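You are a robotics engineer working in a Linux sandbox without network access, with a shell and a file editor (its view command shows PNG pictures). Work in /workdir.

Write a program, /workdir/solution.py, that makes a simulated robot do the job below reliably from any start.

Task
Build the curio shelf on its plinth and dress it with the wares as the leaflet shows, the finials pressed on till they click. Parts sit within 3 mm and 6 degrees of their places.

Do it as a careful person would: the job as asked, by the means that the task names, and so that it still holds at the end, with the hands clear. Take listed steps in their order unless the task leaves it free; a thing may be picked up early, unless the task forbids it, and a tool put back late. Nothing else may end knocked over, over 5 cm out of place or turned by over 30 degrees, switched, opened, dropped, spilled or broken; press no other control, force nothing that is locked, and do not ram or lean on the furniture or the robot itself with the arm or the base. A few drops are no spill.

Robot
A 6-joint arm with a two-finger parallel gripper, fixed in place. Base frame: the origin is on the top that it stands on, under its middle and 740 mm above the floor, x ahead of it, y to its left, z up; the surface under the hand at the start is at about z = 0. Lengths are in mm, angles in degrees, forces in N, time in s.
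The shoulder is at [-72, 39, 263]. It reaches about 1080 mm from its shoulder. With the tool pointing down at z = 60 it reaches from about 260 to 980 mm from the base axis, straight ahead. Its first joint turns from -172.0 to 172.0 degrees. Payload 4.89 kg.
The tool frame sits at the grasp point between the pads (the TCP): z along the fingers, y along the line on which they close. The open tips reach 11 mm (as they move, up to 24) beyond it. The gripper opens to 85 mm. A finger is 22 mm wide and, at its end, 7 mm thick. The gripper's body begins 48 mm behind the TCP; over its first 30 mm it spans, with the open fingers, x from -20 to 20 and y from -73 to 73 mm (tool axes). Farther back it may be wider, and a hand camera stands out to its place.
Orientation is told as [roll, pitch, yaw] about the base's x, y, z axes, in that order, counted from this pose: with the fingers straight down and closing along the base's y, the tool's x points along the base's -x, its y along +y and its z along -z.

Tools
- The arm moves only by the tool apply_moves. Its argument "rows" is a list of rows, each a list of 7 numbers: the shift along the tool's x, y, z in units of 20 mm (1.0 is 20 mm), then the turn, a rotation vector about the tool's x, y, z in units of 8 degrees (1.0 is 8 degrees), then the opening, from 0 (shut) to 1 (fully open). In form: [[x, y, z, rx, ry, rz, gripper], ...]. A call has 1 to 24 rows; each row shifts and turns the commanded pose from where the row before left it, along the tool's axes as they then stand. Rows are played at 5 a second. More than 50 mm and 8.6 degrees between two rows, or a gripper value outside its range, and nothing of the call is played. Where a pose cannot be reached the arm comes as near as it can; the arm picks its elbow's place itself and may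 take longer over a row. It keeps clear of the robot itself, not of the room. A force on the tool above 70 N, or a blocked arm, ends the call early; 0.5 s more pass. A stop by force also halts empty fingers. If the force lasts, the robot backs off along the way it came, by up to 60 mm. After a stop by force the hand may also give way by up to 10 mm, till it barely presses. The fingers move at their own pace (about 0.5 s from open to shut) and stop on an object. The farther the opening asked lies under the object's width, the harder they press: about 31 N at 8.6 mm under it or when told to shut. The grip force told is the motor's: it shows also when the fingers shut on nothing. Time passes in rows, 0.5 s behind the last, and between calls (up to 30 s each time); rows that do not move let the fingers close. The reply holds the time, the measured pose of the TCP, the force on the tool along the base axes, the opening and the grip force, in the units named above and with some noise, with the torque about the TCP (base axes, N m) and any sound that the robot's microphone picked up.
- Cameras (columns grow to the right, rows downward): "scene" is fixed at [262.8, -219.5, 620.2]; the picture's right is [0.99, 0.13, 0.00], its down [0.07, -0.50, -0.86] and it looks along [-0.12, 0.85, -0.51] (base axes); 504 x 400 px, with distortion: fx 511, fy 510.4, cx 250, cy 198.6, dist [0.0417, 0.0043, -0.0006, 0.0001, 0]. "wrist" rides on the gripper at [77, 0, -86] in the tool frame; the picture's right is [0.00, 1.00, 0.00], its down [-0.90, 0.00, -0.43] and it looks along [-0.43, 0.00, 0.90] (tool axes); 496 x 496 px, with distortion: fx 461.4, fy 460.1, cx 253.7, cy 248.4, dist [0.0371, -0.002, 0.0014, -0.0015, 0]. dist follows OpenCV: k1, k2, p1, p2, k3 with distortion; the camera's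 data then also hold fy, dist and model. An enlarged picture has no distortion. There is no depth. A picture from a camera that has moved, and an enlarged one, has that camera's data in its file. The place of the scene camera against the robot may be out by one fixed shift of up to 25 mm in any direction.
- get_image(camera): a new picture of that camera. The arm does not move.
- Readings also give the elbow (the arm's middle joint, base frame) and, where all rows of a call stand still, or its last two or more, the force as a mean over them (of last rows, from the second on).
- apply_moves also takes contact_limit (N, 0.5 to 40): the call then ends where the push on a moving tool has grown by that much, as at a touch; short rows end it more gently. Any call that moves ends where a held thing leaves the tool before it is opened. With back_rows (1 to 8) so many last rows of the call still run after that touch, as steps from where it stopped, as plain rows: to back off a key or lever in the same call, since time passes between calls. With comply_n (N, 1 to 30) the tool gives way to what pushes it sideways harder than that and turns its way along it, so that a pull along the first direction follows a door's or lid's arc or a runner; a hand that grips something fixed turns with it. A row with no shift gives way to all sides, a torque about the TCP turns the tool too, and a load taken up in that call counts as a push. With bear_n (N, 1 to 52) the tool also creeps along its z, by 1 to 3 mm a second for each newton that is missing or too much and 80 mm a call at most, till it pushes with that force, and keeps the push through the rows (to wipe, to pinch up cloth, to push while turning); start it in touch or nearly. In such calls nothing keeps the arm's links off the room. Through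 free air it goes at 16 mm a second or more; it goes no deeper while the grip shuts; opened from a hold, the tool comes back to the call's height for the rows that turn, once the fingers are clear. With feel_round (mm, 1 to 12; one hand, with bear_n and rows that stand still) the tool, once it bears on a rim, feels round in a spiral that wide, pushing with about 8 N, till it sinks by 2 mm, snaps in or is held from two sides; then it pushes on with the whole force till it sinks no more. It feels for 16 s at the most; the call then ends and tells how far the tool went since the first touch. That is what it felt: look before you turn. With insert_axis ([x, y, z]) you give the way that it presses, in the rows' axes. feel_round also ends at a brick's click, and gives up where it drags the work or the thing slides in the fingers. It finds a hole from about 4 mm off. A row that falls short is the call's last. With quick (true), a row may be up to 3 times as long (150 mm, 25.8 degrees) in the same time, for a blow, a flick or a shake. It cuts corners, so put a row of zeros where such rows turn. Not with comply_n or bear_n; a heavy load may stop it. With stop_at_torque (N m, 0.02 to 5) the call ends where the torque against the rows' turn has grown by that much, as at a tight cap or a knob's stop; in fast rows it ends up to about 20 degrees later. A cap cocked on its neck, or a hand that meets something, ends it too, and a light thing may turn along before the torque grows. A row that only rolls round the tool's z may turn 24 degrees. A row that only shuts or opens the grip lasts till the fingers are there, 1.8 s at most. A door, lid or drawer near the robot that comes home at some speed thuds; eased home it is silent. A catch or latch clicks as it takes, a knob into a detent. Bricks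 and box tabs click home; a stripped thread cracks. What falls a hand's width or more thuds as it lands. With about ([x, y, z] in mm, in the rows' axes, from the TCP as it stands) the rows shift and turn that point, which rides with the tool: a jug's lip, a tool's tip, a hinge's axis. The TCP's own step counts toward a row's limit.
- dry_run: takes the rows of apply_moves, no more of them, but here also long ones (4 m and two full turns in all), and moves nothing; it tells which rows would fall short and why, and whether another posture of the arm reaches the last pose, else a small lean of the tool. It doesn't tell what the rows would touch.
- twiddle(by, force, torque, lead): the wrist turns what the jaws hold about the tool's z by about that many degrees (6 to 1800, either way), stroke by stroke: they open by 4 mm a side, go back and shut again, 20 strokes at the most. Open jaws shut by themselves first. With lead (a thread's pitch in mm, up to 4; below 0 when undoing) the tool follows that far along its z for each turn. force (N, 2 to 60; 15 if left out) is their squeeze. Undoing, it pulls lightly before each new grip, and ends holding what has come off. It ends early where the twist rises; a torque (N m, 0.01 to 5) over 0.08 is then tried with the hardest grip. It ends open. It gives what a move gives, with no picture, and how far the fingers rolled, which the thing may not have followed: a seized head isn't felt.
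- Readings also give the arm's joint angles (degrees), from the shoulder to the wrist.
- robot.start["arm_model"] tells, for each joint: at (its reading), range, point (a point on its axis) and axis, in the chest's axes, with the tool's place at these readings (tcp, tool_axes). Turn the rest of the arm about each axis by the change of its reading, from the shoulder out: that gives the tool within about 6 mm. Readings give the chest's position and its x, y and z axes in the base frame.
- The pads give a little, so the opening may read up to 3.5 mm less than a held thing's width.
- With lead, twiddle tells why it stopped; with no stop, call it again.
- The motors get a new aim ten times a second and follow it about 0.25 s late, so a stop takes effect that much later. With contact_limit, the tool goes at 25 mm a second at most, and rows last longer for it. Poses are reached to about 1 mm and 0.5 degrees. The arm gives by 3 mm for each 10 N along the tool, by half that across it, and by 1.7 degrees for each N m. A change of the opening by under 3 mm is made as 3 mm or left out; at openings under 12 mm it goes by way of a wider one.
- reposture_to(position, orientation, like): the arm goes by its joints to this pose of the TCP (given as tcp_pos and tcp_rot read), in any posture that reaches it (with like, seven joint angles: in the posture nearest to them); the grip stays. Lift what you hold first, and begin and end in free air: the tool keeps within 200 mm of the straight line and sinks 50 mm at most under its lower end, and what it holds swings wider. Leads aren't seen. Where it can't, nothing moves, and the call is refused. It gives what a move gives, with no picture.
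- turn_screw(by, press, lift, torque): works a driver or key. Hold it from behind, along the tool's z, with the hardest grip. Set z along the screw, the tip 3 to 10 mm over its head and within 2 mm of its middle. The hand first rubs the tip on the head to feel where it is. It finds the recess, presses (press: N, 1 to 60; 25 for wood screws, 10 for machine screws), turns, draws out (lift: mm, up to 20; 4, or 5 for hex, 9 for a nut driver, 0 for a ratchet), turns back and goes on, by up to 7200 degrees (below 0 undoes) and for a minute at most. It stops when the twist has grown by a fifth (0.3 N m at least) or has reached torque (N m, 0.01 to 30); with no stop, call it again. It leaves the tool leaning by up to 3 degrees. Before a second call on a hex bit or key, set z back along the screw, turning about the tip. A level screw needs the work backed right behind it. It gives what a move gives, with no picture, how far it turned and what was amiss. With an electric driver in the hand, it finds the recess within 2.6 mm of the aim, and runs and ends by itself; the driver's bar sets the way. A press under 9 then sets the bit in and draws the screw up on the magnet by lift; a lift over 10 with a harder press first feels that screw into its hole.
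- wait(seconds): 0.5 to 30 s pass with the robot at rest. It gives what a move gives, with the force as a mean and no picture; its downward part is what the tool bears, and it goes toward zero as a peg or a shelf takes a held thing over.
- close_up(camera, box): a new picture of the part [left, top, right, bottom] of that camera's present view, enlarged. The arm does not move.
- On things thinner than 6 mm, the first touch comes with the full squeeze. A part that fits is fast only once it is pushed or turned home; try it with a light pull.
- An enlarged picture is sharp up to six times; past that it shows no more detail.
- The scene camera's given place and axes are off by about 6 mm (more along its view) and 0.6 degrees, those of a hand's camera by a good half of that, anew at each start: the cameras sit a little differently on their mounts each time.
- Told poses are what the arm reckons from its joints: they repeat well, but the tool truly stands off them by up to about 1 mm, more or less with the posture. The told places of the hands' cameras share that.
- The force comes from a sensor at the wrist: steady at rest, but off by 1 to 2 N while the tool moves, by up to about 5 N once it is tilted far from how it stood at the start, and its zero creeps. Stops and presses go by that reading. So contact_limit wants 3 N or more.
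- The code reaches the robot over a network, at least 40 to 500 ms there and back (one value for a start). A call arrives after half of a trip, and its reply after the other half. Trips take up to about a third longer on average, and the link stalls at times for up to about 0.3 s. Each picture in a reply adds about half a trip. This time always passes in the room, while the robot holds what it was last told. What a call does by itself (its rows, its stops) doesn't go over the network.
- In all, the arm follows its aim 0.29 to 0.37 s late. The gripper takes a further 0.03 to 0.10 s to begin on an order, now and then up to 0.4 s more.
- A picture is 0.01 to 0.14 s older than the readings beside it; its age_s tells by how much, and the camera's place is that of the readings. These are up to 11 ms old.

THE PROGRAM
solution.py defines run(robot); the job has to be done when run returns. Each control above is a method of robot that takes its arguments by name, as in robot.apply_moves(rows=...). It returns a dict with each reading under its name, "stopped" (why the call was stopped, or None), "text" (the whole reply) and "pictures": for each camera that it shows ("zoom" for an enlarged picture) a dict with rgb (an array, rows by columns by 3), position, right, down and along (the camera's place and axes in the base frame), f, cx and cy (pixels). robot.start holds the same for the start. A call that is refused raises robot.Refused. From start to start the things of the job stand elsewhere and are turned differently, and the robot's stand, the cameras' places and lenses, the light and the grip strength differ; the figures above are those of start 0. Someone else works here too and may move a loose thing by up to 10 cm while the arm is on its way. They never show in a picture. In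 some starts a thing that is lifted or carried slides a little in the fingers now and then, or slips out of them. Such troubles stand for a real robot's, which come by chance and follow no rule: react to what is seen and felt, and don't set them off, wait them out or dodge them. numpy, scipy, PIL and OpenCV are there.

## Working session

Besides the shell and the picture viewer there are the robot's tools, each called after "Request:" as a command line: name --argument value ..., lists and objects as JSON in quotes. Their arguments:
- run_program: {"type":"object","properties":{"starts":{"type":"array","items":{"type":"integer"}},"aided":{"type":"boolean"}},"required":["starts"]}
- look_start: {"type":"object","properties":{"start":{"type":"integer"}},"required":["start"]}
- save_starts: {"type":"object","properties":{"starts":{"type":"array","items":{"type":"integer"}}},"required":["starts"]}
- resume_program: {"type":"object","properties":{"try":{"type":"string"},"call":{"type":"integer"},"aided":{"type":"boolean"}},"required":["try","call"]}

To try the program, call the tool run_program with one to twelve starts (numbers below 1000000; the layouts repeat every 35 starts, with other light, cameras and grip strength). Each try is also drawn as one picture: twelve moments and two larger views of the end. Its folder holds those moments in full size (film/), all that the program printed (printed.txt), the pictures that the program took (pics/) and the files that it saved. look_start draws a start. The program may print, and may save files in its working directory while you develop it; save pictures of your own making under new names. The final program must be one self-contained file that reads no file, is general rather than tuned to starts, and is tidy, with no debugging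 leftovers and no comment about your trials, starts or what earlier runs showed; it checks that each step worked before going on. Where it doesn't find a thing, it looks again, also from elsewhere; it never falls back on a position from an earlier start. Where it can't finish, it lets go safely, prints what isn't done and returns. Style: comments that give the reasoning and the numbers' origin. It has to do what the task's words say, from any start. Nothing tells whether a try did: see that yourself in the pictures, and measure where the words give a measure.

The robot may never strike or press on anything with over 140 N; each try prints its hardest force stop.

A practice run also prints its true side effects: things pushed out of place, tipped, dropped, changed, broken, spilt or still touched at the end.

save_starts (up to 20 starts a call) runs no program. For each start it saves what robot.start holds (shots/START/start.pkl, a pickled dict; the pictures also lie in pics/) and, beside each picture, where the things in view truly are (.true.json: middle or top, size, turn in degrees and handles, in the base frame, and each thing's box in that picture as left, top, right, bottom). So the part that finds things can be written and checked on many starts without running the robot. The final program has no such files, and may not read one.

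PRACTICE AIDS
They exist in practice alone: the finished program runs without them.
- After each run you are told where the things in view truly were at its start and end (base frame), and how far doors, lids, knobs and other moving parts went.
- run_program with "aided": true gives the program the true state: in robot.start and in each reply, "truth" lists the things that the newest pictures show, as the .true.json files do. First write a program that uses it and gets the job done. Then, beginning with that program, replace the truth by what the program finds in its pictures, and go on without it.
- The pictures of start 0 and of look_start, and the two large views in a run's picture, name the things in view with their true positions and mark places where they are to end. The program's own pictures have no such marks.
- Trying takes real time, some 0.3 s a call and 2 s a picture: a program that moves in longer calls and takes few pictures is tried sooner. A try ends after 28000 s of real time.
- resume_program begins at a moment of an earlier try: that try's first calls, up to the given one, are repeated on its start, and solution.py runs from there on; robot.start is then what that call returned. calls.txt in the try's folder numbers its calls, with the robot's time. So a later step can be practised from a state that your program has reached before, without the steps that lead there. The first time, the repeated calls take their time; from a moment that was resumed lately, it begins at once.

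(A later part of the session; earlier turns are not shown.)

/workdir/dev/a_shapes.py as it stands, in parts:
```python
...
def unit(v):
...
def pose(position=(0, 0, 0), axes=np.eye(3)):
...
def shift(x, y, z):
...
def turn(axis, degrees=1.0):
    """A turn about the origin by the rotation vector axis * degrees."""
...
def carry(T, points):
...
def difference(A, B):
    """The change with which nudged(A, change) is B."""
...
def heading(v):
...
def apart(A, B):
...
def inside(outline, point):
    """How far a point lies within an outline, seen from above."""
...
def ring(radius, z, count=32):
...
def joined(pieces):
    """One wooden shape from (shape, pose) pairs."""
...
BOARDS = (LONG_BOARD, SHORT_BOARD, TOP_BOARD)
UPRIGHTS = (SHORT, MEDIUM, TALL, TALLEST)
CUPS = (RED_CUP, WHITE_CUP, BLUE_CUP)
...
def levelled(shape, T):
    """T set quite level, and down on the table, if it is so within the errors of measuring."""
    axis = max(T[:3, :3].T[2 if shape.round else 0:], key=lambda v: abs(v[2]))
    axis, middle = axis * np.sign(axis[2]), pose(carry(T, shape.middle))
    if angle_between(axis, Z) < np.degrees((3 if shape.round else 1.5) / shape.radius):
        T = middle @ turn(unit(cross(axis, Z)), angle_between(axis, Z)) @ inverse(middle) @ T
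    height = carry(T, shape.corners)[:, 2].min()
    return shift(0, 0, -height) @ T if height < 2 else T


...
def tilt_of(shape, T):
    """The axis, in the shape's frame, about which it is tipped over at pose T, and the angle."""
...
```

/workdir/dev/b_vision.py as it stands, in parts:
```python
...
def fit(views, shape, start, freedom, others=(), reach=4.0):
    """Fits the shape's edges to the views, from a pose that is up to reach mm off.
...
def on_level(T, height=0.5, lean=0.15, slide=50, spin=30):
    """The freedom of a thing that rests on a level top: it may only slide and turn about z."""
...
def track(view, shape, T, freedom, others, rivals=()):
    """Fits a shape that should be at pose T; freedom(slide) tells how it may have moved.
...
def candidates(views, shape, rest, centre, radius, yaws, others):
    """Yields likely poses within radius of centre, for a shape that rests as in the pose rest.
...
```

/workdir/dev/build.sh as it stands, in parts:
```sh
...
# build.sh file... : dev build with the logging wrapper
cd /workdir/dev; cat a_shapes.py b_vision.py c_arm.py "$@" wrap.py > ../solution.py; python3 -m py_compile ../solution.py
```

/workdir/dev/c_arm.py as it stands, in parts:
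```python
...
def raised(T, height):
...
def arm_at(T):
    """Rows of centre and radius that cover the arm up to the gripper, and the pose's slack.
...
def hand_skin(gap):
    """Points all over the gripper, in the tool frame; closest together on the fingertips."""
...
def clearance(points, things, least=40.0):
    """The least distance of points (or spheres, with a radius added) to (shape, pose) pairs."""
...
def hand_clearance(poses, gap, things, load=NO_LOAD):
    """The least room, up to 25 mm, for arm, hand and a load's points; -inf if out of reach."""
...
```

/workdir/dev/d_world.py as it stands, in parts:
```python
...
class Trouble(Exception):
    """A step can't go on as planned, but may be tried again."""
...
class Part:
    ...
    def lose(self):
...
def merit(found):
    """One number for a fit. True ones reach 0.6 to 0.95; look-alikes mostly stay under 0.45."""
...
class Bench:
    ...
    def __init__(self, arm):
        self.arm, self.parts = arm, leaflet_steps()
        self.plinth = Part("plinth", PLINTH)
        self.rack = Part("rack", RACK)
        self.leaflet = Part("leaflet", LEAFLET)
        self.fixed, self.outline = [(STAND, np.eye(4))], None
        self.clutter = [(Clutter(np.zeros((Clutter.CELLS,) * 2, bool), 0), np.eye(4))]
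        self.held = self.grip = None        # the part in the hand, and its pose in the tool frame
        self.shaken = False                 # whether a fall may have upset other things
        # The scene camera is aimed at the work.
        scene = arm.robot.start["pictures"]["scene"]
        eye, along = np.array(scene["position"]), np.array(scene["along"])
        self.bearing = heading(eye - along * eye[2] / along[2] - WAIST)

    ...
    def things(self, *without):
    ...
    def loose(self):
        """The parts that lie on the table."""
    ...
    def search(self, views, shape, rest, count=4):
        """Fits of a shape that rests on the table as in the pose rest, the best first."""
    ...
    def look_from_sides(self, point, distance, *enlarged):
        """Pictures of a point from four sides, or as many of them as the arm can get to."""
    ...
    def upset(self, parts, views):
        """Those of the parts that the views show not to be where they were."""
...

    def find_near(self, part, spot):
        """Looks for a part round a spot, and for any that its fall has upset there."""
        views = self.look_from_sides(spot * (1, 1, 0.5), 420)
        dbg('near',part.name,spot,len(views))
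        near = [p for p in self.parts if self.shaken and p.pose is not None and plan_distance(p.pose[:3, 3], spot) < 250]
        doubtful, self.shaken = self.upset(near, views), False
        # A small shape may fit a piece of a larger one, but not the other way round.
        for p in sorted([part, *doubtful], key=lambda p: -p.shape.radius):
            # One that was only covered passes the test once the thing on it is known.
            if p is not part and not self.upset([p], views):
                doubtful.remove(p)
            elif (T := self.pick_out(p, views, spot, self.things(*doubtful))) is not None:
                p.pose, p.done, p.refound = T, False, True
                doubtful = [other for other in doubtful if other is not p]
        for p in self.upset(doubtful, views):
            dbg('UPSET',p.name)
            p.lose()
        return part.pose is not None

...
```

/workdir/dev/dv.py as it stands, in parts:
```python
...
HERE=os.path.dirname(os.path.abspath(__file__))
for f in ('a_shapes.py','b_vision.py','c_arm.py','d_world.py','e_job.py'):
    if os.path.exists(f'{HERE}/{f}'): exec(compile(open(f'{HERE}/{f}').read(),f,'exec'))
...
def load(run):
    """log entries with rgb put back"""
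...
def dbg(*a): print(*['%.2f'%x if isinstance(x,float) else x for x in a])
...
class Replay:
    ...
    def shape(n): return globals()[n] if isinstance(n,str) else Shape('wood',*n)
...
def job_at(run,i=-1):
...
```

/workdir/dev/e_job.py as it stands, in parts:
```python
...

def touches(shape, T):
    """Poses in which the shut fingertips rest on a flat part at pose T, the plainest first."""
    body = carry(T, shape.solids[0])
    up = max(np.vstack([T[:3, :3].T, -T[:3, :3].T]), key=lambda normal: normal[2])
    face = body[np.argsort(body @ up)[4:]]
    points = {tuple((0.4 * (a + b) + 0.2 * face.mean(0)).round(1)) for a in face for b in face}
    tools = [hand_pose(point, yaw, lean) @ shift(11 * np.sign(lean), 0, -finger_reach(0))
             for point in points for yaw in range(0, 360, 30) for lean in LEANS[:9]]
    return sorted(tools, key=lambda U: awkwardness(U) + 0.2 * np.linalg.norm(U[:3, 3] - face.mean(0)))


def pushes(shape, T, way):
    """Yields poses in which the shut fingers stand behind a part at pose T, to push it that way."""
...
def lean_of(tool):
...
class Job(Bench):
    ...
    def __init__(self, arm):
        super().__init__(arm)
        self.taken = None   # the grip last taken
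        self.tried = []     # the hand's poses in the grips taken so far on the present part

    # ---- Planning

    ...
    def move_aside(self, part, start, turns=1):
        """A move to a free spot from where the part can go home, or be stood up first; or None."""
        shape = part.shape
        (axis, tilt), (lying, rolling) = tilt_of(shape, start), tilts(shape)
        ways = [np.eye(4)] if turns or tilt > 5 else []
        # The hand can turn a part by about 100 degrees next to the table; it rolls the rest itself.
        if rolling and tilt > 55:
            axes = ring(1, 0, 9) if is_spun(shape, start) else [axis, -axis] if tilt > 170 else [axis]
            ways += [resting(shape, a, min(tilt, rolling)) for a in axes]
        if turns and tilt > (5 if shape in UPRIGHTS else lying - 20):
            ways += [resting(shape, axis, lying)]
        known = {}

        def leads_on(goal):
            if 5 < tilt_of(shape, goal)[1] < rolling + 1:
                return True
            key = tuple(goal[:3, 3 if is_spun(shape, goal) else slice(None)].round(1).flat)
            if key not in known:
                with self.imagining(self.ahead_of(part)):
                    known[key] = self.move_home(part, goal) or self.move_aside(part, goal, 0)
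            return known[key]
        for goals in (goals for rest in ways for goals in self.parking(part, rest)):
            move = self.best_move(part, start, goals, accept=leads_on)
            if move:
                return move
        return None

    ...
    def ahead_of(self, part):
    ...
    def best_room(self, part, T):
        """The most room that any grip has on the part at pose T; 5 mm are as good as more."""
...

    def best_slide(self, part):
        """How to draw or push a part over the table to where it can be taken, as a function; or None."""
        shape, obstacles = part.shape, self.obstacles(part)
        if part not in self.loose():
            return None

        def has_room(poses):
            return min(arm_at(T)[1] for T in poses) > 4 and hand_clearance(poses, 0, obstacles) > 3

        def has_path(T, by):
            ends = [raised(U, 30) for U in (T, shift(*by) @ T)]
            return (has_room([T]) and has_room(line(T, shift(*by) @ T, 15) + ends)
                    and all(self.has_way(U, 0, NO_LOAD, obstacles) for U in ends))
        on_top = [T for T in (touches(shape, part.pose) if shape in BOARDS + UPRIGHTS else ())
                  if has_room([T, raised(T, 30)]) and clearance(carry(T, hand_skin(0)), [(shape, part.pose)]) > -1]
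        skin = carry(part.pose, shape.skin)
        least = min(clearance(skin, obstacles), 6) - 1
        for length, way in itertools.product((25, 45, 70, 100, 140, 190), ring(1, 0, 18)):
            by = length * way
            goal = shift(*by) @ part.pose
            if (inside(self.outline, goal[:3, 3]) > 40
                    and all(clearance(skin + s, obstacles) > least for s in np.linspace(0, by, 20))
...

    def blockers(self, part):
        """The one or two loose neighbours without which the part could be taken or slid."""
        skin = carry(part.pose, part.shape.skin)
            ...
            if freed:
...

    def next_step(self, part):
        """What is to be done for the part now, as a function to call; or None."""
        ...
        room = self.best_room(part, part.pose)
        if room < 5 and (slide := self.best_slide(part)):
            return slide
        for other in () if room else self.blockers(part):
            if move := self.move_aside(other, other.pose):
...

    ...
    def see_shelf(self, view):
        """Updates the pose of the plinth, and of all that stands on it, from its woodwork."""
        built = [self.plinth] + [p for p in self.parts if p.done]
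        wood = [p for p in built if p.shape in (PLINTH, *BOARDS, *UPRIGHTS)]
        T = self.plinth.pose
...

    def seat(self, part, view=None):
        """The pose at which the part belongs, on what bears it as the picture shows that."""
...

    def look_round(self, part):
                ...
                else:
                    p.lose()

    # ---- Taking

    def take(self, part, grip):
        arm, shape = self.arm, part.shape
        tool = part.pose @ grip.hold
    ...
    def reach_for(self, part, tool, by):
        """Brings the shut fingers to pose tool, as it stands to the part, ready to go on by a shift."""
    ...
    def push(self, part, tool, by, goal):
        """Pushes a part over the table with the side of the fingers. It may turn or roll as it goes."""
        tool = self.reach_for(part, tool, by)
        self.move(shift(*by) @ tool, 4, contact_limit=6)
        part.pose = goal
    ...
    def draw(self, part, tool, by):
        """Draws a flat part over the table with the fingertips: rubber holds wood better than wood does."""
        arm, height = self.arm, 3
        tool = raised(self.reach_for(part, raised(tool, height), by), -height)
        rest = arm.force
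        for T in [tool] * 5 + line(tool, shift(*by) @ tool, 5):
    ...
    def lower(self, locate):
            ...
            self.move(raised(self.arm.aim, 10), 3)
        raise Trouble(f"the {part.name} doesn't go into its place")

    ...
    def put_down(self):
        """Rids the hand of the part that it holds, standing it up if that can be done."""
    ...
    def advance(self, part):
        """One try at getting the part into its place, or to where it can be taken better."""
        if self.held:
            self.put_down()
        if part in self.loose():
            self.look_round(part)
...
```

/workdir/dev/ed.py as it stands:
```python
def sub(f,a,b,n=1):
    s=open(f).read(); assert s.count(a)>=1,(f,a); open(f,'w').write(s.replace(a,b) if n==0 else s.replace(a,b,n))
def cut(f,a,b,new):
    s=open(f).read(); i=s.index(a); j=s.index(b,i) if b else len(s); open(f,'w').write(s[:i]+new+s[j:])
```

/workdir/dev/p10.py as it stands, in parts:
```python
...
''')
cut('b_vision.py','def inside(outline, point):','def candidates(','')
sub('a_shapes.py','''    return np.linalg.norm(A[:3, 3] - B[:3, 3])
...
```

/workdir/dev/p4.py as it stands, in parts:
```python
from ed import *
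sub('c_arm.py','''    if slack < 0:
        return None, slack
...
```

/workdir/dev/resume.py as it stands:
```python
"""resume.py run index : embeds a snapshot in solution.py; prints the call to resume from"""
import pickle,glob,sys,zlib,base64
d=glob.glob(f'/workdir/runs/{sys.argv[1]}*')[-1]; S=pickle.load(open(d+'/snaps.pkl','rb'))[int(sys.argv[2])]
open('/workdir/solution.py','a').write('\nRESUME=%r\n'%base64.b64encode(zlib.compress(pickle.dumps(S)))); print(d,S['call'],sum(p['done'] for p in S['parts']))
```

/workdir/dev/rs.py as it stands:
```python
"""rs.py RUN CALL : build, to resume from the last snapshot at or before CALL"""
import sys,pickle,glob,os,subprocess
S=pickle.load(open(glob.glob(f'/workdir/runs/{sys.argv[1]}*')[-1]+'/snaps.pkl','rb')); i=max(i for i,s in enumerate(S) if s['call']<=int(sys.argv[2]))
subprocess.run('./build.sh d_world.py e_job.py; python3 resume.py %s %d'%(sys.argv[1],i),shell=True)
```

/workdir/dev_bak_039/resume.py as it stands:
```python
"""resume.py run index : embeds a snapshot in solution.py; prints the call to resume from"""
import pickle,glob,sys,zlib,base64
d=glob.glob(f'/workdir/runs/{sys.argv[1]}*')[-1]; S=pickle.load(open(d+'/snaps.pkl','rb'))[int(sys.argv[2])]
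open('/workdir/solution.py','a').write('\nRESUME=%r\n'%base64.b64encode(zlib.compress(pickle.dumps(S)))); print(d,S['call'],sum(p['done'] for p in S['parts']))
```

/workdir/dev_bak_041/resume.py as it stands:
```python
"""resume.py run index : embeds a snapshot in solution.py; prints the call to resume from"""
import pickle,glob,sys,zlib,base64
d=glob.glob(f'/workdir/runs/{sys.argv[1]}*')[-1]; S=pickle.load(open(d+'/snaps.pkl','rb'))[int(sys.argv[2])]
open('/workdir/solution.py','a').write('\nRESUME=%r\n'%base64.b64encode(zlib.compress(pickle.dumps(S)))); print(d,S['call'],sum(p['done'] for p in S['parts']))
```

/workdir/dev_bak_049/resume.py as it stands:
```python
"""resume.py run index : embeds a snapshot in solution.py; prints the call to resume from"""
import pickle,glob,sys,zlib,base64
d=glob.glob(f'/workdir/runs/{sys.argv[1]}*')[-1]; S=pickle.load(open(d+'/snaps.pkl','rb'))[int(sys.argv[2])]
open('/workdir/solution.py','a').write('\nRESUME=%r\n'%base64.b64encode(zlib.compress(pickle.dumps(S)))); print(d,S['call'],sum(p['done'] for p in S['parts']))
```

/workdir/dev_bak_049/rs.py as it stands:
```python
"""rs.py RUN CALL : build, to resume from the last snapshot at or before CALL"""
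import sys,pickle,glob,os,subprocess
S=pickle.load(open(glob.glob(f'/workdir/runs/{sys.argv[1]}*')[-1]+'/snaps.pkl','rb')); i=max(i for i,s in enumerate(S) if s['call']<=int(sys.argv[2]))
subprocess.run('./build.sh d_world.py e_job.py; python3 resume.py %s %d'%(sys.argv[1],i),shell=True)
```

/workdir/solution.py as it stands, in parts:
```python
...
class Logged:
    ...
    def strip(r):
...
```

```bash
cd /workdir/dev; export OMP_NUM_THREADS=1; cat > p13.py <<'E'
from ed import *
sub('a_shapes.py','(3 if shape.round else 1.5)','(3 if shape in CUPS else 1.5)')
# 3. shoves
sub('e_job.py','''        self.tried = []     # the hand's poses in the grips taken so far on the present part
''','''        self.tried = []     # the hand's poses in the grips taken so far on the present part
        self.shoved = []    # and for each push or draw: its kind, where the part lay, and which way
''')
sub('e_job.py','''        self.tried = []
        for _''','''        self.tried, self.shoved = [], []
        for _''')
cut('e_job.py','''        on_top = [T for T in (touches''','''    def blockers''','''
        def has_failed(kind, way):
            return any(kind == k and apart(T, part.pose) < 15 and way @ w > 0.8 for k, T, w in self.shoved)
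        on_top = [T for T in (touches(shape, part.pose) if shape in BOARDS + UPRIGHTS else ())
                  if has_room([T, raised(T, 30)]) and clearance(carry(T, hand_skin(0)), [(shape, part.pose)]) > -1]
        skin = carry(part.pose, shape.skin)
        least = min(clearance(skin, obstacles), 6) - 1
        ways = carry(turn(Z, heading(part.pose[:3, 0])), ring(1, 0, 16))
        for length, way in itertools.product((25, 45, 70, 100, 140, 190), ways):
            by = length * way
            goal = shift(*by) @ part.pose
            if (inside(self.outline, goal[:3, 3]) > 40
                    and all(clearance(skin + s, obstacles) > least for s in np.linspace(0, by, 20))
                    and self.best_room(part, goal) == 5):
                # Fingertips that are drawn down a slope slip.
                if way @ upper_face(part.pose) < 0.12 and not has_failed(self.draw, way):
                    for T in on_top:
                        if has_path(T, by):
                            return functools.partial(self.draw, part, T, by)
                for T, slack in () if has_failed(self.push, way) else pushes(shape, part.pose, way):
                    if has_path(T, by + slack * way):
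                        return functools.partial(self.push, part, T, by + slack * way, goal)
        return None

''')
sub('e_job.py','''def touches(shape, T):
    """Poses in which the shut fingertips rest on a flat part at pose T, the plainest first."""
    body = carry(T, shape.solids[0])
    up = max(np.vstack([T[:3, :3].T, -T[:3, :3].T]), key=lambda normal: normal[2])
    face = body[np.argsort(body @ up)[4:]]
''','''def upper_face(T):
    """The normal of that face of a flat part at pose T which looks up most."""
    return max(np.vstack([T[:3, :3].T, -T[:3, :3].T]), key=lambda normal: normal[2])


def touches(shape, T):
    """Poses in which the shut fingertips rest on a flat part at pose T, the plainest first."""
    body = carry(T, shape.solids[0])
    face = body[np.argsort(body @ upper_face(T))[4:]]
''')
sub('e_job.py','''        tool = self.reach_for(part, tool, by)
''','''        self.shoved.append((self.push, part.pose, unit(by)))
        tool = self.reach_for(part, tool, by)
''')
sub('e_job.py','''        arm, height = self.arm, 3
''','''        arm, height = self.arm, 3
        self.shoved.append((self.draw, part.pose, unit(by)))
''')
# 4. plinth
sub('d_world.py','''        self.shaken = False                 # whether a fall may have upset other things
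''','''        self.shaken = False                 # whether a fall may have upset other things
        self.shelf_lost = False             # whether there are signs that the plinth has been moved
''')
sub('d_world.py','''    def find_near(self, part, spot):''','''    def woodwork(self):
        """The plinth with the boards and uprights built on it, and the shape of them all."""
        wood = [self.plinth] + [p for p in self.parts if p.done and p.shape in BOARDS + UPRIGHTS]
        return wood, joined([(p.shape, p.place) for p in wood])

    def move_shelf(self, T):
        """Notes that the plinth, with all that stands on it, is at pose T."""
        change = T @ inverse(self.plinth.pose)
        for p in [self.plinth] + [p for p in self.parts if p.done]:
            p.pose = change @ p.pose

    def find_shelf(self):
        """Looks for the shelf round where it stood: someone may have moved it by up to 10 cm."""
        (wood, shape), T, self.shelf_lost = self.woodwork(), self.plinth.pose, False
        views = self.look_from_sides(carry(T, shape.middle), 480)
        if not views:
            return
        others = self.things(*wood, *(p for p in self.parts if p.done))
        yaws = heading(T[:3, 0]) + np.arange(-60, 61, 3)
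        likely = itertools.islice(candidates(views, shape, np.eye(4), T[:3, 3], 130, yaws, others), 4)
        found = max((fit(views, shape, U, on_level(U, 0.3, 0.1), others, 12) for U in (T, *likely)), key=merit)
        dbg('SHELF',difference(T,found.pose),*found[1:])
        if merit(found) > 0.5:
            self.move_shelf(found.pose)

    def find_near(self, part, spot):''')
sub('d_world.py','''        dbg('near',part.name,spot,len(views))
''','''        dbg('near',part.name,spot,len(views))
        if self.upset([self.plinth], views):
            self.find_shelf()
''')
cut('e_job.py','''        built = [self.plinth] + [p for p in self.parts if p.done]
''','''    def seat(''','''        (wood, shape), T = self.woodwork(), self.plinth.pose
        found = track(view, shape, T, lambda slide: on_level(T, 0.5, 0.05, slide, 0.4 * slide), self.things(*wood))
        dbg(' shelf',difference(T,found.pose),*found[1:])
        if found.seen < 150:        # a board in the hand can hide nearly all of it
            return
        if found.support < 0.55:    # in its place it scores over 0.7
            self.shelf_lost = True
            raise Trouble("the shelf isn't where it was")
        self.move_shelf(found.pose)

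''')
sub('e_job.py','''                else:
                    p.lose()

    # ---- Taking''','''                else:
                    p.lose()
        if apart(self.plinth.pose, part.pose) < 300 and self.upset([self.plinth], [view]):
            self.find_shelf()

    # ---- Taking''')
sub('e_job.py','''        raise Trouble(f"the {part.name} doesn't go into its place")''','''        self.shelf_lost = True
        raise Trouble(f"the {part.name} doesn't go into its place")''')
sub('e_job.py','''        if self.held:
            self.put_down()
        if part in self.loose():''','''        if self.shelf_lost:
            self.find_shelf()
        if self.held:
            self.put_down()
        if part in self.loose():''')
E
python3 p13.py; cat > t58.py <<'E'
from dv import *
for run,name in (('049_start102','red cup'),('049_start100','tallest upright'),('049_start105','top board')):
    j=job_at(run); part=[p for p in j.parts if p.name==name][0]
    if part.pose is None: print('none'); continue
    part.pose=levelled(part.shape,part.pose)
    t=time.time(); s=j.next_step(part); print(run,time.time()-t, s and s.func.__name__)
    if s and s.func.__name__=='bring':
        _,g,goal,put=s.args; print(put.__name__,lean_of(part.pose@g.hold),lean_of(goal@g.hold),goal[:3,3],tilt_of(part.shape,goal)[1],g.cost)
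    elif s: print(s.args[1][:3,3],s.args[2], part.pose[:3])
E
python3 t58.py
```

```text
049_start102 21.55267071723938 bring
put_aside 35.99999999999997 47.99999999999994 [ 523.68 -250.5    26.47] 96.0 0
049_start100 0.6188957691192627 bring
put_home 36.00198854936019 49.508152335961114 [ 633.98 -266.07   21.14] 0.06287801730905052 18.0
049_start105 1.8939833641052246 None
```

```bash
cd /workdir/dev; export OMP_NUM_THREADS=1; grep -n "FOUND\|TROUBLE\|DROP\|==" /workdir/runs/049_start105*/trace.txt | tail -22 | cut -c1-200; ls /workdir/runs/049_start105*/ ; cat t52.py t51.py
```

```text
487:[616] == blue cup put_home [126.31 414.2   -0.13] [300.06 661.16 139.33] [ 0. 90. 12.] [ 0. 90.  1.]
509:[644] == top board put_home [106.37 732.35  -0.43] [227.33 581.35 181.87] [ 0. 90. 29.] [-0. 90. 13.]
517:[657] DROP (test) top board [227.04 582.91 210.68]
518:[657] TROUBLE test drop top board
561:[682] FOUND top board [265.03 527.48  19.53] [ 0.    0.44 -0.9 ] 0.95
562:[682] == slide top board [267.97 524.8   29.1 ] [272.35 522.29  57.73] [25.  0.  0.] [14. 57. 65.]
601:[727] FOUND top board [265.18 527.48  19.23] [ 0.    0.43 -0.9 ] 0.96
602:[727] == slide top board [268.06 524.86  28.93] [272.45 522.39  57.53] [25.  0.  0.] [14. 57. 65.]
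641:[773] FOUND top board [265.35 527.57  19.56] [ 0.    0.44 -0.9 ] 0.95
642:[773] == slide top board [268.26 524.92  29.06] [272.65 522.39  57.73] [25.  0.  0.] [14. 57. 65.]
682:[820] FOUND top board [265.61 527.24  19.41] [ 0.    0.43 -0.9 ] 0.95
683:[820] == slide top board [268.47 524.65  28.92] [272.85 522.19  57.53] [25.  0.  0.] [14. 57. 65.]
722:[866] FOUND top board [266.37 527.43  19.3 ] [ 0.    0.42 -0.91] 0.94
723:[866] == slide top board [269.19 524.89  28.91] [284.34 510.91  48.21] [25.  0.  0.] [ 8. 67. 71.]
762:[912] FOUND top board [266.47 527.28  19.35] [ 0.    0.43 -0.9 ] 0.95
763:[912] == slide top board [269.33 524.69  28.99] [273.65 522.19  57.63] [25.  0.  0.] [14. 57. 65.]
802:[958] FOUND top board [266.59 527.36  19.24] [ 0.    0.43 -0.9 ] 0.93
803:[958] == slide top board [269.44 524.77  28.89] [284.54 510.81  48.11] [25.  0.  0.] [ 8. 67. 71.]
842:[1004] FOUND top board [266.69 527.26  19.41] [ 0.    0.43 -0.9 ] 0.94
843:[1004] == slide top board [269.55 524.67  28.98] [273.85 522.19  57.63] [25.  0.  0.] [14. 57. 65.]
883:[1051] FOUND top board [267.   527.11  19.29] [ 0.    0.43 -0.9 ] 0.93
884:[1051] == slide top board [269.84 524.53  28.85] [284.94 510.51  48.11] [25.  0.  0.] [ 8. 67. 71.]
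calls.txt
film
film.png
fits.pkl
log.pkl
pics
printed.txt
snaps.pkl
solution.py
trace.txt
from dv import *
for a in sys.argv[1:]:
    run,name=a.split(':')[:2]; j=job_at(run,int(a.split(':')[2]) if a.count(':')>1 else -1); part=[p for p in j.parts if name in p.name and not p.done][0]
    if part.pose is None: print('lost'); continue
    t=time.time(); s=j.best_slide(part); print(a,part.name,part.pose[:3,3],part.pose[2,:3],'%.0fs'%(time.time()-t), s and (s.func.__name__,s.args[1][:3,3],lean_of(s.args[1]),s.args[2]))
from dv import *
# t51.py run:call,call,... : these pictures (the last one at or before each call), with all known things drawn
rows=[]
for a in sys.argv[1:]:
    run,calls=a.split(':'); R=Replay(run); SS=pickle.load(open(R.d+'/snaps.pkl','rb')); ims=[]
    for call in map(int,calls.split(',')):
        c=[i for i,(n,k,r) in enumerate(R.L) if n in('get_image','close_up') and i<=call][-1]; v=R.view(c)
        F=[f for f in R.fits(c) if len(f['views'])==1]
        im=overlay(v,[(F[-1]['shape'],F[-1]['T'])]+F[-1]['others'],1) if F else v.rgb[...,::-1].copy()
        im=cv2.resize(im,(380,380)); cv2.putText(im,str(c),(5,20),0,.6,(0,255,255),2); ims.append(im)
    rows.append(np.hstack(ims))
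w=max(r.shape[1] for r in rows); cv2.imwrite('../v/a.png',np.vstack([np.pad(r,((0,0),(0,w-r.shape[1]),(0,0))) for r in rows]))
```

```bash
cd /workdir/dev; export OMP_NUM_THREADS=1; python3 t51.py 049_start105:670,676,680,1051; cat > t59.py <<'E'
from dv import *
import collections
j=job_at(sys.argv[1]); part=[p for p in j.parts if p.name==sys.argv[2]][0]; shape=part.shape
names=[p.name for p in [j.plinth,j.rack,j.leaflet]+j.parts if p.pose is not None and p is not part]+['stand']+['wall']*(len(j.fixed)-1)+['clutter']*3
obstacles=j.obstacles(part); skin=carry(part.pose,shape.skin); least=min(clearance(skin,obstacles),6)-1; print('least',least,'plinth',j.plinth.pose[:3,3],heading(j.plinth.pose[:3,0]),'part',heading(part.pose[:3,0]))
ways = carry(turn(Z, heading(part.pose[:3, 0])), ring(1, 0, 16))
def has_room(poses): return min(arm_at(T)[1] for T in poses) > 4 and hand_clearance(poses, 0, obstacles) > 3
for way in ways:
    out=[]
    for length in (25,45,70,100,140):
        by=length*way; goal=shift(*by)@part.pose
        if not all(clearance(skin + s, obstacles) > least for s in np.linspace(0, by, 20)): out.append('blocked'); continue
        out.append('%.0f'%j.best_room(part,goal))
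    P=list(pushes(shape,part.pose,way)) if out[0]!='blocked' else []
    print('%.0f'%heading(way),'slope %.2f'%(way@upper_face(part.pose)),out,len(P),sum(has_room([T]) for T,s in P))
E
python3 t59.py 049_start105 "top board"
```

```text
least 5 plinth [240.53 596.94  -0.54] 47.627186048496924 part -132.46707424822546
-132 slope -0.00 ['5', '5', '5', '5', '5'] 203 63
-110 slope 0.16 ['5', '5', '5', '5', '5'] 209 5
-87 slope 0.30 ['5', '5', '5', '5', '5'] 213 0
-65 slope 0.39 ['5', '5', '5', '5', '5'] 214 0
-42 slope 0.43 ['5', '5', '5', '5', '5'] 202 4
-20 slope 0.39 ['5', '5', '5', '5', '5'] 214 0
3 slope 0.30 ['5', '5', '5', '5', '5'] 213 0
25 slope 0.16 ['5', '5', '5', '5', '5'] 209 0
48 slope 0.00 ['5', '5', '5', '5', '5'] 203 73
70 slope -0.16 ['blocked', 'blocked', 'blocked', 'blocked', 'blocked'] 0 0
93 slope -0.30 ['blocked', 'blocked', 'blocked', 'blocked', 'blocked'] 0 0
115 slope -0.39 ['blocked', 'blocked', 'blocked', 'blocked', 'blocked'] 0 0
138 slope -0.43 ['blocked', 'blocked', 'blocked', 'blocked', 'blocked'] 0 0
160 slope -0.39 ['blocked', 'blocked', 'blocked', 'blocked', 'blocked'] 0 0
-177 slope -0.30 ['blocked', 'blocked', 'blocked', 'blocked', 'blocked'] 0 0
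-155 slope -0.16 ['blocked', 'blocked', 'blocked', 'blocked', 'blocked'] 0 0
```

View /workdir/v/a.png

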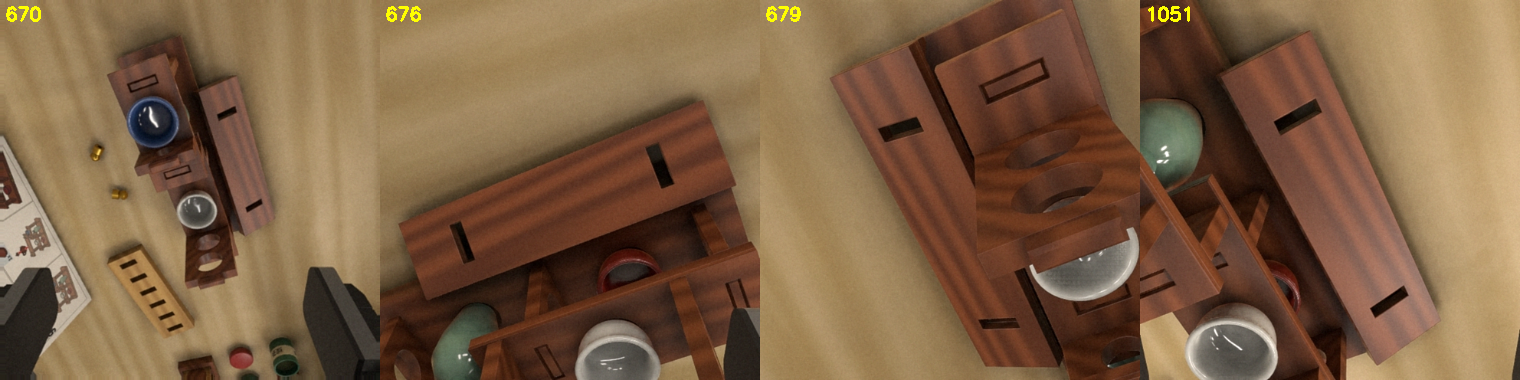

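```bash
cd /workdir/dev; export OMP_NUM_THREADS=1; cat > p14.py <<'E'
from ed import *
sub('e_job.py','''        if turns and tilt > (5 if shape in UPRIGHTS else lying - 20):''','''        if turns and tilt > 5:''')
sub('e_job.py','''    def best_slide(self, part):
        """How to draw or push a part over the table to where it can be taken, as a function; or None."""
''','''    def best_slide(self, part, margin=0):
        """How to draw or push a part to where it can be taken, with a margin round it; or None."""
''')
sub('e_job.py','''            if (inside(self.outline, goal[:3, 3]) > 40
''','''            if (inside(self.outline, goal[:3, 3]) > 40 and (not margin or clearance(skin + by, obstacles) >= margin)
''')
sub('e_job.py','''        if room < 5 and (slide := self.best_slide(part)):
            return slide
''','''        # Where a grip has room and still leads nowhere, the part is brought right out into the open.
        if (room < 5 or not self.ahead_of(part)) and (slide := self.best_slide(part, 40 * (room == 5))):
            return slide
''')
E
python3 p14.py; cat > t58.py <<'E'
from dv import *
for run,name,d in (('049_start105','top board',0),('049_start105','top board',-25)):
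    j=job_at(run); part=[p for p in j.parts if p.name==name][0]
    part.pose=shift(d,0,0)@part.pose
    t=time.time(); s=j.next_step(part); print(run,time.time()-t, s and s.func.__name__)
    if s and s.func.__name__=='bring':
        _,g,goal,put=s.args; print(put.__name__,lean_of(part.pose@g.hold),lean_of(goal@g.hold),goal[:3,3],tilt_of(part.shape,goal)[1],g.cost)
    elif s: print(s.args[1][:3,3],s.args[2], part.pose[:3])
E
python3 t58.py; python3 rs.py 049_start105 660
```

```text
049_start105 3.774536371231079 bring
put_aside 25.238255174104737 0.11272843409587723 [330.93 384.05  18.  ] 180.0 0.0
049_start105 4.983432292938232 bring
put_aside 25.238255174104737 0.11272843409587723 [330.93 384.05  18.  ] 180.0 96.3
/workdir/runs/049_start105 658 12
```

Request:
resume_program --try "049_start105" --call 658 --aided true

```text
start 105: the program ran to its end; ended at 1627 s after 365 calls; force stops 0; side effects: none; picture: runs/050_start105/film.png
truly, at the start (base frame, mm): shelf plinth middle [241.0, 595.0, 11.0], turned 47.0 degrees; medium upright middle [-28.0, 507.0, 48.0], turned 56.0 degrees; medium upright middle [8.0, 560.0, 48.0], turned 56.0 degrees; tallest upright middle [-64.0, 454.0, 73.0], turned 56.0 degrees; short upright middle [26.0, 587.0, 38.0], turned 56.0 degrees; tall upright middle [-46.0, 480.0, 63.0], turned 56.0 degrees; short upright middle [-10.0, 533.0, 38.0], turned 56.0 degrees; long shelf board middle [415.0, 858.0, 5.0], turned -127.0 degrees; short shelf board middle [263.0, 869.0, 5.0], turned 47.0 degrees; top shelf board middle [108.0, 731.0, 9.0], turned 46.0 degrees; show cup middle [-202.0, 488.0, 14.0], turned -48.0 degrees; show cup middle [-120.0, 569.0, 14.0], turned -108.0 degrees; show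 cup middle [127.0, 413.0, 14.0], turned 82.0 degrees; bud vase middle [344.0, 562.0, 40.0], turned 63.0 degrees; show teapot middle [522.0, 726.0, 25.0], turned -107.0 degrees; show teapot lid middle [479.0, 804.0, 14.0], turned -39.0 degrees
truly, at the end (base frame, mm): shelf plinth middle [241.0, 595.0, 11.0], turned 47.0 degrees; medium upright middle [160.0, 507.0, 52.0], turned -133.0 degrees; medium upright middle [241.0, 595.0, 52.0], turned 47.0 degrees; tallest upright middle [322.0, 683.0, 77.0], turned 47.0 degrees; short upright middle [276.0, 634.0, 162.0], turned -132.0 degrees; tall upright middle [179.0, 528.0, 137.0], turned -133.0 degrees; short upright middle [257.0, 613.0, 112.0], turned -133.0 degrees; long shelf board middle [209.0, 560.0, 87.0], turned 47.0 degrees; short shelf board middle [290.0, 649.0, 137.0], turned 47.0 degrees; top shelf board middle [227.0, 581.0, 191.0], turned -132.0 degrees; show cup middle [213.0, 564.0, 103.0], turned 21.0 degrees; show cup middle [299.0, 659.0, 153.0], turned 89.0 degrees; bud vase middle [285.0, 641.0, 59.0], turned 67.0 degrees; show teapot middle [222.0, 576.0, 214.0], turned 47.0 degrees; show teapot lid middle [226.0, 582.0, 243.0], turned -29.0 degrees; brass finial middle [167.0, 514.0, 204.0], turned -77.0 degrees
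The shelf is built and dressed.
calls 366 real 349 cpu 128
```

```bash
cd /workdir/dev; grep -n "FOUND\|TROUBLE\|DROP\|==\|SHELF\|check plinth" /workdir/runs/050_start105*/trace.txt | cut -c1-170; python3 rs.py 049_start102 275
```

```text
2:[13]   check plinth 0.97 0.72 0.99455804 2641.92
44:[25] FOUND top board [265.12 527.33  19.57] [-0.   -0.44 -0.9 ] 0.94
45:[25] == top board put_aside [268.02 524.69  29.09] [330.93 384.05  18.  ] [ 2. 64. -4.] [-0. 90.  7.]
56:[44]   check plinth 1.09 0.86 1.0 466.56
57:[44] == top board put_aside [329.69 384.57  17.56] [322.2  384.05 108.67] [52. 85.  4.] [-33. 133.  47.]
68:[73]   check plinth 1.14 0.80 0.9864306 2404.97
84:[85] FOUND top board [243.89 391.18   8.55] [ 0.   -0.01  1.  ] 0.81
85:[85] == top board put_home [243.89 391.18   0.  ] [227.45 582.18 181.49] [-0. 90. 50.] [ 0. 90. 13.]
107:[120]   check plinth 1.02 0.82 1.0 485.16
108:[120] == left finial put_aside [124.53 661.36   7.42] [293.52 396.27   7.5 ] [ -0.  90. 140.] [-0. 90. 12.]
119:[141]   check plinth 0.88 0.74 0.9542438 763.25
120:[141] == left finial put_aside [293.91 393.73   7.4 ] [303.48 402.02   0.  ] [52. 83.  5.] [   8.   53. -103.]
131:[161]   check plinth 1.25 0.76 0.9532617 780.30
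132:[161] == left finial put_home [301.85 402.2    0.11] [166.06 515.22 192.15] [ -0.  90. -47.] [ 0. 90.  6.]
153:[205]   check plinth 0.66 0.94 1.0 282.04
154:[205] == right finial put_aside [184.97 707.04   7.34] [444.65 536.89   7.5 ] [-0. 90. 72.] [ 0. 90. 13.]
166:[225]   check plinth 0.65 0.84 0.98168826 617.55
167:[225] == right finial put_aside [442.88 541.68   7.48] [434.69 531.14   0.  ] [-44. 103.  13.] [45. 83.  7.]
179:[244]   check plinth 0.36 0.85 0.98632115 606.95
180:[244] == right finial put_home [433.93 531.52  -0.07] [287.38 648.81 191.47] [-0. 90.  3.] [ 0. 90.  2.]
208:[292] == teapot put_home [519.19 721.5   -0.69] [227.42 582.33 189.24] [  0.  90. 155.] [ 0. 90. 13.]
229:[321] == lid put_home [477.73 805.72  -0.11] [226.11 581.35 229.92] [ 0. 90.  8.] [-0. 90.  5.]
/workdir/runs/049_start102 273 3
```

Request:
resume_program --try "049_start102" --call 273 --aided true

```text
start 102: the program ran to its end; ended at 1786 s after 727 calls; force stops 0; side effects: none; picture: runs/051_start102/film.png
truly, at the start (base frame, mm): shelf plinth middle [122.0, -517.0, 11.0], turned 11.0 degrees; medium upright middle [363.0, -314.0, 48.0], turned -85.0 degrees; medium upright middle [368.0, -378.0, 48.0], turned -85.0 degrees; tallest upright middle [357.0, -250.0, 73.0], turned -85.0 degrees; short upright middle [371.0, -410.0, 38.0], turned -85.0 degrees; tall upright middle [360.0, -282.0, 63.0], turned -85.0 degrees; short upright middle [366.0, -346.0, 38.0], turned -85.0 degrees; long shelf board middle [130.0, -777.0, 5.0], turned 4.0 degrees; short shelf board middle [372.0, -802.0, 5.0], turned -92.0 degrees; top shelf board middle [421.0, -598.0, 9.0], turned -95.0 degrees; show cup middle [44.0, -374.0, 14.0],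 turned -165.0 degrees; show cup middle [231.0, -328.0, 14.0], turned 93.0 degrees; show cup middle [323.0, -498.0, 14.0], turned 97.0 degrees; bud vase middle [172.0, -249.0, 40.0], turned 20.0 degrees; show teapot middle [270.0, -912.0, 25.0], turned -130.0 degrees; show teapot lid middle [305.0, -691.0, 14.0], turned -25.0 degrees
truly, at the end (base frame, mm): shelf plinth middle [122.0, -517.0, 11.0], turned 11.0 degrees; medium upright middle [4.0, -539.0, 52.0], turned 11.0 degrees; medium upright middle [122.0, -517.0, 52.0], turned -169.0 degrees; tallest upright middle [239.0, -495.0, 77.0], turned 11.0 degrees; short upright middle [172.0, -508.0, 162.0], turned -170.0 degrees; tall upright middle [31.0, -534.0, 137.0], turned -169.0 degrees; short upright middle [145.0, -512.0, 112.0], turned -169.0 degrees; long shelf board middle [74.0, -526.0, 87.0], turned 11.0 degrees; short shelf board middle [193.0, -504.0, 137.0], turned 10.0 degrees; top shelf board middle [102.0, -521.0, 191.0], turned -170.0 degrees; show cup middle [63.0, -529.0, 33.0], turned 152.0 degrees; show cup middle [78.0, -525.0, 103.0], turned 27.0 degrees; show cup middle [208.0, -502.0, 153.0], turned 147.0 degrees; bud vase middle [182.0, -506.0, 59.0], turned -51.0 degrees; show teapot middle [95.0, -522.0, 214.0], turned 10.0 degrees; show teapot lid middle [101.0, -521.0, 243.0], turned -54.0 degrees
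Trying again: the left finial slipped out of the fingers.
The shelf is built and dressed.
calls 728 real 823 cpu 197
```

```bash
cd /workdir/dev; grep -n "FOUND\|TROUBLE\|DROP\|==\|SHELF\|check plinth" /workdir/runs/051_start102*/trace.txt | cut -c1-170 | head -20; grep -n "TROUBLE\|DROP\|==" /workdir/runs/049_start101*/trace.txt | cut -c1-170 | head -12;  python3 -c "
import pickle,glob
for r in ('049_start101','049_start100'): print([s['call'] for s in pickle.load(open(glob.glob('/workdir/runs/'+r+'*')[0]+'/snaps.pkl','rb'))])"; grep -n "TROUBLE\|DROP\|==\|FOUND" /workdir/runs/049_start100*/trace.txt | cut -c1-170 | tail
```

```text
2:[13]   check plinth 1.71 0.88 0.9986231 4150.58
23:[73]   check plinth 1.93 0.85 0.99906874 3938.89
46:[85] FOUND red cup [ 106.   -377.21   14.06] [ 0.04 -0.01 -1.  ] 0.92
47:[85] == red cup put_aside [ 106.   -377.21   28.  ] [ 527.87 -252.91   26.56] [ -4. 126. -98.] [  35.   55. -140.]
58:[114]   check plinth 0.00 0.00 0.00 0.00
80:[126] FOUND red cup [ 523.43 -266.44   13.2 ] [ 0.01 -0.02  1.  ] 0.96
81:[126] == red cup put_home [ 523.43 -266.44    0.  ] [  65.1  -527.31   19.03] [ 0. 90.  6.] [-0. 90. 35.]
100:[156]   check plinth 0.66 0.70 0.9964455 479.98
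101:[156] == vase put_home [ 173.82 -248.29    0.03] [ 184.16 -505.32   19.65] [12. 91. -3.] [ 5. 79. 63.]
124:[183]   check plinth 0.00 0.00 0.00 0.00
125:[183] == long board put_home [ 130.88 -776.35    0.53] [  75.87 -525.3    82.54] [-0. 90. 81.] [-0. 90. 66.]
146:[215] == tall upright put_home [ 360.03 -282.32   18.  ] [  32.28 -532.87   92.25] [-11.  95.  25.] [ -5. 101.  66.]
167:[248]   check plinth 1.51 0.77 0.99227625 552.57
168:[248] == white cup put_home [ 230.89 -327.69    0.62] [  79.84 -524.42   89.58] [-0. 90.  4.] [ 0. 90. 57.]
188:[272] == lower short upright put_home [ 365.83 -346.06   17.99] [ 146.25 -511.74   91.43] [ 0. 90. 19.] [-0. 90. 74.]
212:[305] == short board put_home [ 372.38 -801.82    0.13] [ 194.32 -502.99  132.17] [-0. 90. 15.] [  -0.   90. -100.]
230:[336] == upper short upright put_home [ 371.62 -409.8    17.99] [ 172.83 -506.7   142.35] [ 0. 90. 17.] [-0. 90. 77.]
253:[369]   check plinth 0.50 0.90 0.99356437 517.35
254:[369] == blue cup put_home [ 322.99 -497.06    0.09] [ 209.17 -500.48  139.96] [  0.  90. 133.] [ 0. 90. 72.]
275:[397] == top board put_home [ 421.57 -597.23   -0.11] [ 103.02 -519.73  182.49] [ 0. 90. 25.] [-0. 90. 69.]
17:[77] == left medium upright put_home [467.35 115.23  18.08] [ 576.74 -195.86   21.82] [  -0.   90. -140.] [ 0. 90. 15.]
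23:[88] DROP (test) left medium upright [520.46  35.03 146.63]
24:[88] TROUBLE test drop left medium upright
58:[113] == left medium upright put_home [590.99  -4.63  18.31] [ 576.74 -195.86   21.82] [-16.  57. -51.] [51. 82.  7.]
77:[145] TROUBLE the left medium upright doesn't seem to sit well
[77, 89, 146, 514]
[77, 90, 144, 156, 212, 224, 262, 303, 320, 346]
176:[248] FOUND tallest upright [375.28 171.85  74.28] [-0. -0.  1.] 0.94
177:[248] == tallest upright put_home [375.28 171.85  19.28] [ 633.98 -266.07   21.14] [  -9.   98. -137.] [12. 89.  6.]
184:[261] DROP tallest upright stopped in row 24: the held thing left the tool; the commanded pose is now the measured one 0.00 [ 622.47 -110.22  172.09]
185:[261] TROUBLE the tallest upright slipped out of the fingers
220:[286] FOUND tallest upright [680.53 -85.34  19.21] [-0.99 -0.16 -0.03] 0.93
221:[286] == tallest upright put_aside [734.99 -77.87  17.51] [542.62 275.3    5.  ] [ -4.  98. -27.] [-1. 91. 55.]
232:[306] == tallest upright put_home [543.74 277.03   4.71] [ 633.98 -266.07   21.14] [ -15.  123. -115.] [-53.  98.   6.]
239:[319] DROP tallest upright stopped in row 4: the held thing left the tool; the commanded pose is now the measured one 0.00 [ 635.81 -143.62  159.47]
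240:[319] TROUBLE the tallest upright slipped out of the fingers
273:[344] FOUND tallest upright [ 726.85 -115.06   18.67] [1.   0.01 0.08] 0.94
```

```bash
cd /workdir/dev; python3 rs.py 049_start101 89
```

```text
/workdir/runs/049_start101 89 0
```

Request:
resume_program --try "049_start101" --call 89 --aided true

```text
start 101: the program ran to its end; ended at 1398 s after 699 calls; force stops 0; side effects: none; picture: runs/052_start101/film.png
truly, at the start (base frame, mm): shelf plinth middle [499.0, -104.0, 11.0], turned 130.0 degrees; medium upright middle [468.0, 115.0, 48.0], turned -43.0 degrees; medium upright middle [515.0, 72.0, 48.0], turned -43.0 degrees; tallest upright middle [421.0, 159.0, 73.0], turned -43.0 degrees; short upright middle [539.0, 50.0, 38.0], turned -43.0 degrees; tall upright middle [444.0, 137.0, 63.0], turned -43.0 degrees; short upright middle [491.0, 94.0, 38.0], turned -43.0 degrees; long shelf board middle [778.0, -264.0, 5.0], turned -49.0 degrees; short shelf board middle [813.0, -177.0, 5.0], turned -45.0 degrees; top shelf board middle [627.0, -80.0, 9.0], turned -47.0 degrees; show cup middle [349.0, -123.0, 14.0], turned 134.0 degrees; show cup middle [515.0, 226.0, 14.0], turned -83.0 degrees; show cup middle [394.0, -211.0, 14.0], turned 149.0 degrees; bud vase middle [227.0, -121.0, 40.0], turned 5.0 degrees; show teapot middle [763.0, -434.0, 25.0], turned -51.0 degrees; show teapot lid middle [525.0, -366.0, 14.0], turned 63.0 degrees
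truly, at the end (base frame, mm): shelf plinth middle [456.0, -58.0, 11.0], turned 129.0 degrees; medium upright middle [533.0, -150.0, 52.0], turned 130.0 degrees; medium upright middle [456.0, -57.0, 52.0], turned -51.0 degrees; tallest upright middle [380.0, 35.0, 77.0], turned -50.0 degrees; short upright middle [425.0, -17.0, 162.0], turned -50.0 degrees; tall upright middle [515.0, -129.0, 137.0], turned -51.0 degrees; short upright middle [442.0, -39.0, 112.0], turned -50.0 degrees; long shelf board middle [487.0, -94.0, 87.0], turned 129.0 degrees; short shelf board middle [411.0, -1.0, 137.0], turned 130.0 degrees; top shelf board middle [470.0, -73.0, 191.0], turned -51.0 degrees; show cup middle [484.0, -91.0, 103.0], turned -136.0 degrees; bud vase middle [417.0, -9.0, 59.0], turned -24.0 degrees; show teapot middle [474.0, -77.0, 214.0], turned 129.0 degrees; show teapot lid middle [470.0, -72.0, 243.0], turned 86.0 degrees; brass finial middle [527.0, -143.0, 204.0], turned -15.0 degrees; brass finial middle [414.0, -3.0, 204.0], turned -140.0 degrees
Trying again: the shelf isn't where it was.
The shelf is built and dressed.
calls 700 real 693 cpu 104
```

```bash
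cd /workdir/dev; grep -n "FOUND\|TROUBLE\|DROP\|==\|SHELF\|check plinth\| shelf" /workdir/runs/052_start101*/trace.txt | cut -c1-170 | head -24; python3 rs.py 049_start100 320
```

```text
2:[13]   check plinth 0.63 0.89 0.9966659 5598.63
34:[25] FOUND left medium upright [563.05 -15.4   19.66] [-0.99 -0.12  0.04] 0.95
35:[25] == left medium upright put_home [591.02  -4.64  18.37] [ 576.74 -195.86   21.82] [-16.  57. -51.] [51. 82.  7.]
42:[38]  shelf [-9.89  3.94  0.13 -0.    0.   -1.09] 0.47 0.8787879 814.15
43:[38] TROUBLE the shelf isn't where it was
44:[51] SHELF [63.39  2.15  0.03  0.01  0.07 -0.95] 0.95 0.9999862 4832.24
61:[76] == left medium upright put_home [466.91 113.96  17.47] [ 532.29 -150.42   22.12] [  -0.   90. -140.] [ 0. 90. 17.]
68:[90]  shelf [-0.16  0.78 -0.45 -0.   -0.01 -0.14] 0.97 1.0 398.16
71:[92]  shelf [-0.17 -0.23  0.01  0.   -0.    0.03] 0.98 1.0 336.61
77:[108]  shelf [-0.01 -0.06  0.04 -0.   -0.   -0.  ] 0.96 1.0 337.53
79:[108] == middle medium upright put_home [514.51  71.96  18.07] [455.48 -58.67  21.83] [-0. 90. 35.] [ 0. 90. 22.]
86:[120]  shelf [ 0.24 -0.23 -0.05  0.   -0.   -0.03] 1.00 1.0 411.47
89:[122]  shelf [-0.04 -0.12  0.05  0.   -0.01  0.02] 1.00 0.99156743 352.92
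96:[139]  shelf [-0.23 -0.14 -0.05 -0.   -0.01 -0.05] 1.00 0.9895833 782.02
98:[139] == tallest upright put_home [420.19 158.49  18.1 ] [379.5   34.16  21.95] [-0. 90. 46.] [ 0. 90. 32.]
105:[151]  shelf [ 0.06  0.19 -0.01 -0.    0.    0.  ] 0.98 0.991644 338.57
108:[153]  shelf [ 0.04 -0.21 -0.03  0.    0.    0.04] 0.88 1.0 332.40
118:[170]  shelf [-0.02 -0.02 -0.03  0.   -0.   -0.03] 0.93 1.0 907.17
123:[173]   check plinth 0.93 0.84 1.0 1086.05
124:[173] == red cup put_home [ 347.91 -122.48    0.02] [ 494.06 -104.56   19.13] [ 0. 90.  2.] [ 0. 90.  9.]
131:[185]  shelf [ 0.16  0.47 -0.14  0.01  0.    0.01] 0.93 0.9750689 521.55
134:[187]  shelf [ 0.24  0.16  0.18 -0.   -0.   -0.04] 0.93 0.99595755 415.91
139:[199]  shelf [-0.02 -0.17  0.14  0.    0.02 -0.03] 0.95 0.98683786 767.68
143:[202]   check plinth 1.29 0.67 1.0 234.48
/workdir/runs/049_start100 320 2
```

Request:
resume_program --try "049_start100" --call 320 --aided true

```text
start 100: the program ran to its end; ended at 1826 s after 718 calls; force stops 0; side effects: none; picture: runs/053_start100/film.png
truly, at the start (base frame, mm): shelf plinth middle [547.0, -182.0, 11.0], turned -44.0 degrees; medium upright middle [431.0, 140.0, 48.0], turned -30.0 degrees; medium upright middle [486.0, 107.0, 48.0], turned -30.0 degrees; tallest upright middle [375.0, 172.0, 73.0], turned -30.0 degrees; short upright middle [513.0, 91.0, 38.0], turned -30.0 degrees; tall upright middle [403.0, 156.0, 63.0], turned -30.0 degrees; short upright middle [458.0, 123.0, 38.0], turned -30.0 degrees; long shelf board middle [785.0, -266.0, 5.0], turned -46.0 degrees; short shelf board middle [794.0, -165.0, 5.0], turned -47.0 degrees; top shelf board middle [608.0, -47.0, 9.0], turned -45.0 degrees; show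 cup middle [393.0, -184.0, 14.0], turned 105.0 degrees; show cup middle [330.0, -22.0, 14.0], turned 24.0 degrees; show cup middle [480.0, -277.0, 14.0], turned 12.0 degrees; bud vase middle [305.0, -128.0, 40.0], turned 47.0 degrees; show teapot middle [594.0, -455.0, 25.0], turned 18.0 degrees; show teapot lid middle [551.0, -330.0, 14.0], turned 86.0 degrees
truly, at the end (base frame, mm): shelf plinth middle [547.0, -182.0, 11.0], turned -44.0 degrees; medium upright middle [461.0, -99.0, 52.0], turned 136.0 degrees; medium upright middle [548.0, -182.0, 52.0], turned 136.0 degrees; tallest upright middle [634.0, -265.0, 77.0], turned 136.0 degrees; short upright middle [585.0, -218.0, 162.0], turned -44.0 degrees; tall upright middle [482.0, -118.0, 137.0], turned -44.0 degrees; short upright middle [565.0, -199.0, 112.0], turned -44.0 degrees; long shelf board middle [513.0, -149.0, 87.0], turned -44.0 degrees; short shelf board middle [600.0, -233.0, 137.0], turned -44.0 degrees; top shelf board middle [533.0, -167.0, 191.0], turned -44.0 degrees; show cup middle [515.0, -152.0, 103.0], turned 41.0 degrees; show cup middle [612.0, -244.0, 153.0], turned -14.0 degrees; bud vase middle [593.0, -225.0, 59.0], turned 165.0 degrees; show teapot middle [528.0, -162.0, 214.0], turned -45.0 degrees; show teapot lid middle [532.0, -167.0, 243.0], turned 41.0 degrees; brass finial middle [598.0, -230.0, 204.0], turned 38.0 degrees
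Trying again: the long board slipped out of the fingers.
Trying again: the top board slipped out of the fingers.
Trying again: the top board slipped out of the fingers.
Trying again: the right finial slipped out of the fingers.
The shelf is built and dressed.
calls 719 real 764 cpu 180
```

```bash
cd /workdir/dev; cat > final.py <<'E'
"""final.py : the deliverable, without the practice hooks"""
import re
parts=[]
for f in ('a_shapes.py','b_vision.py','c_arm.py','d_world.py','e_job.py'):
    lines=[l.rstrip() for l in open(f).read().split('\n') if not re.search(r'\bdbg(fit|snap)?\(',l)]
    parts.append('\n'.join(lines).strip('\n'))
s=re.sub(r'\n{4,}','\n\n\n','\n\n\n'.join(parts))+'\n'
open('../solution.py','w').write(s); compile(s,'solution.py','exec')
print(len(s.split('\n')),'lines;',sum(len(l)>100 for l in s.split('\n')),'over 100;',sum(len(l)>110 for l in s.split('\n')),'over 110')
E
python3 final.py; python3 -m pyflakes ../solution.py 2>&1 | head; awk 'length>100 {print FILENAME":"FNR": "length}' ../solution.py | wc -l; grep -n "dbg" ../solution.py
```

```text
2473 lines; 91 over 100; 23 over 110
python3.13: No module named pyflakes
91
```

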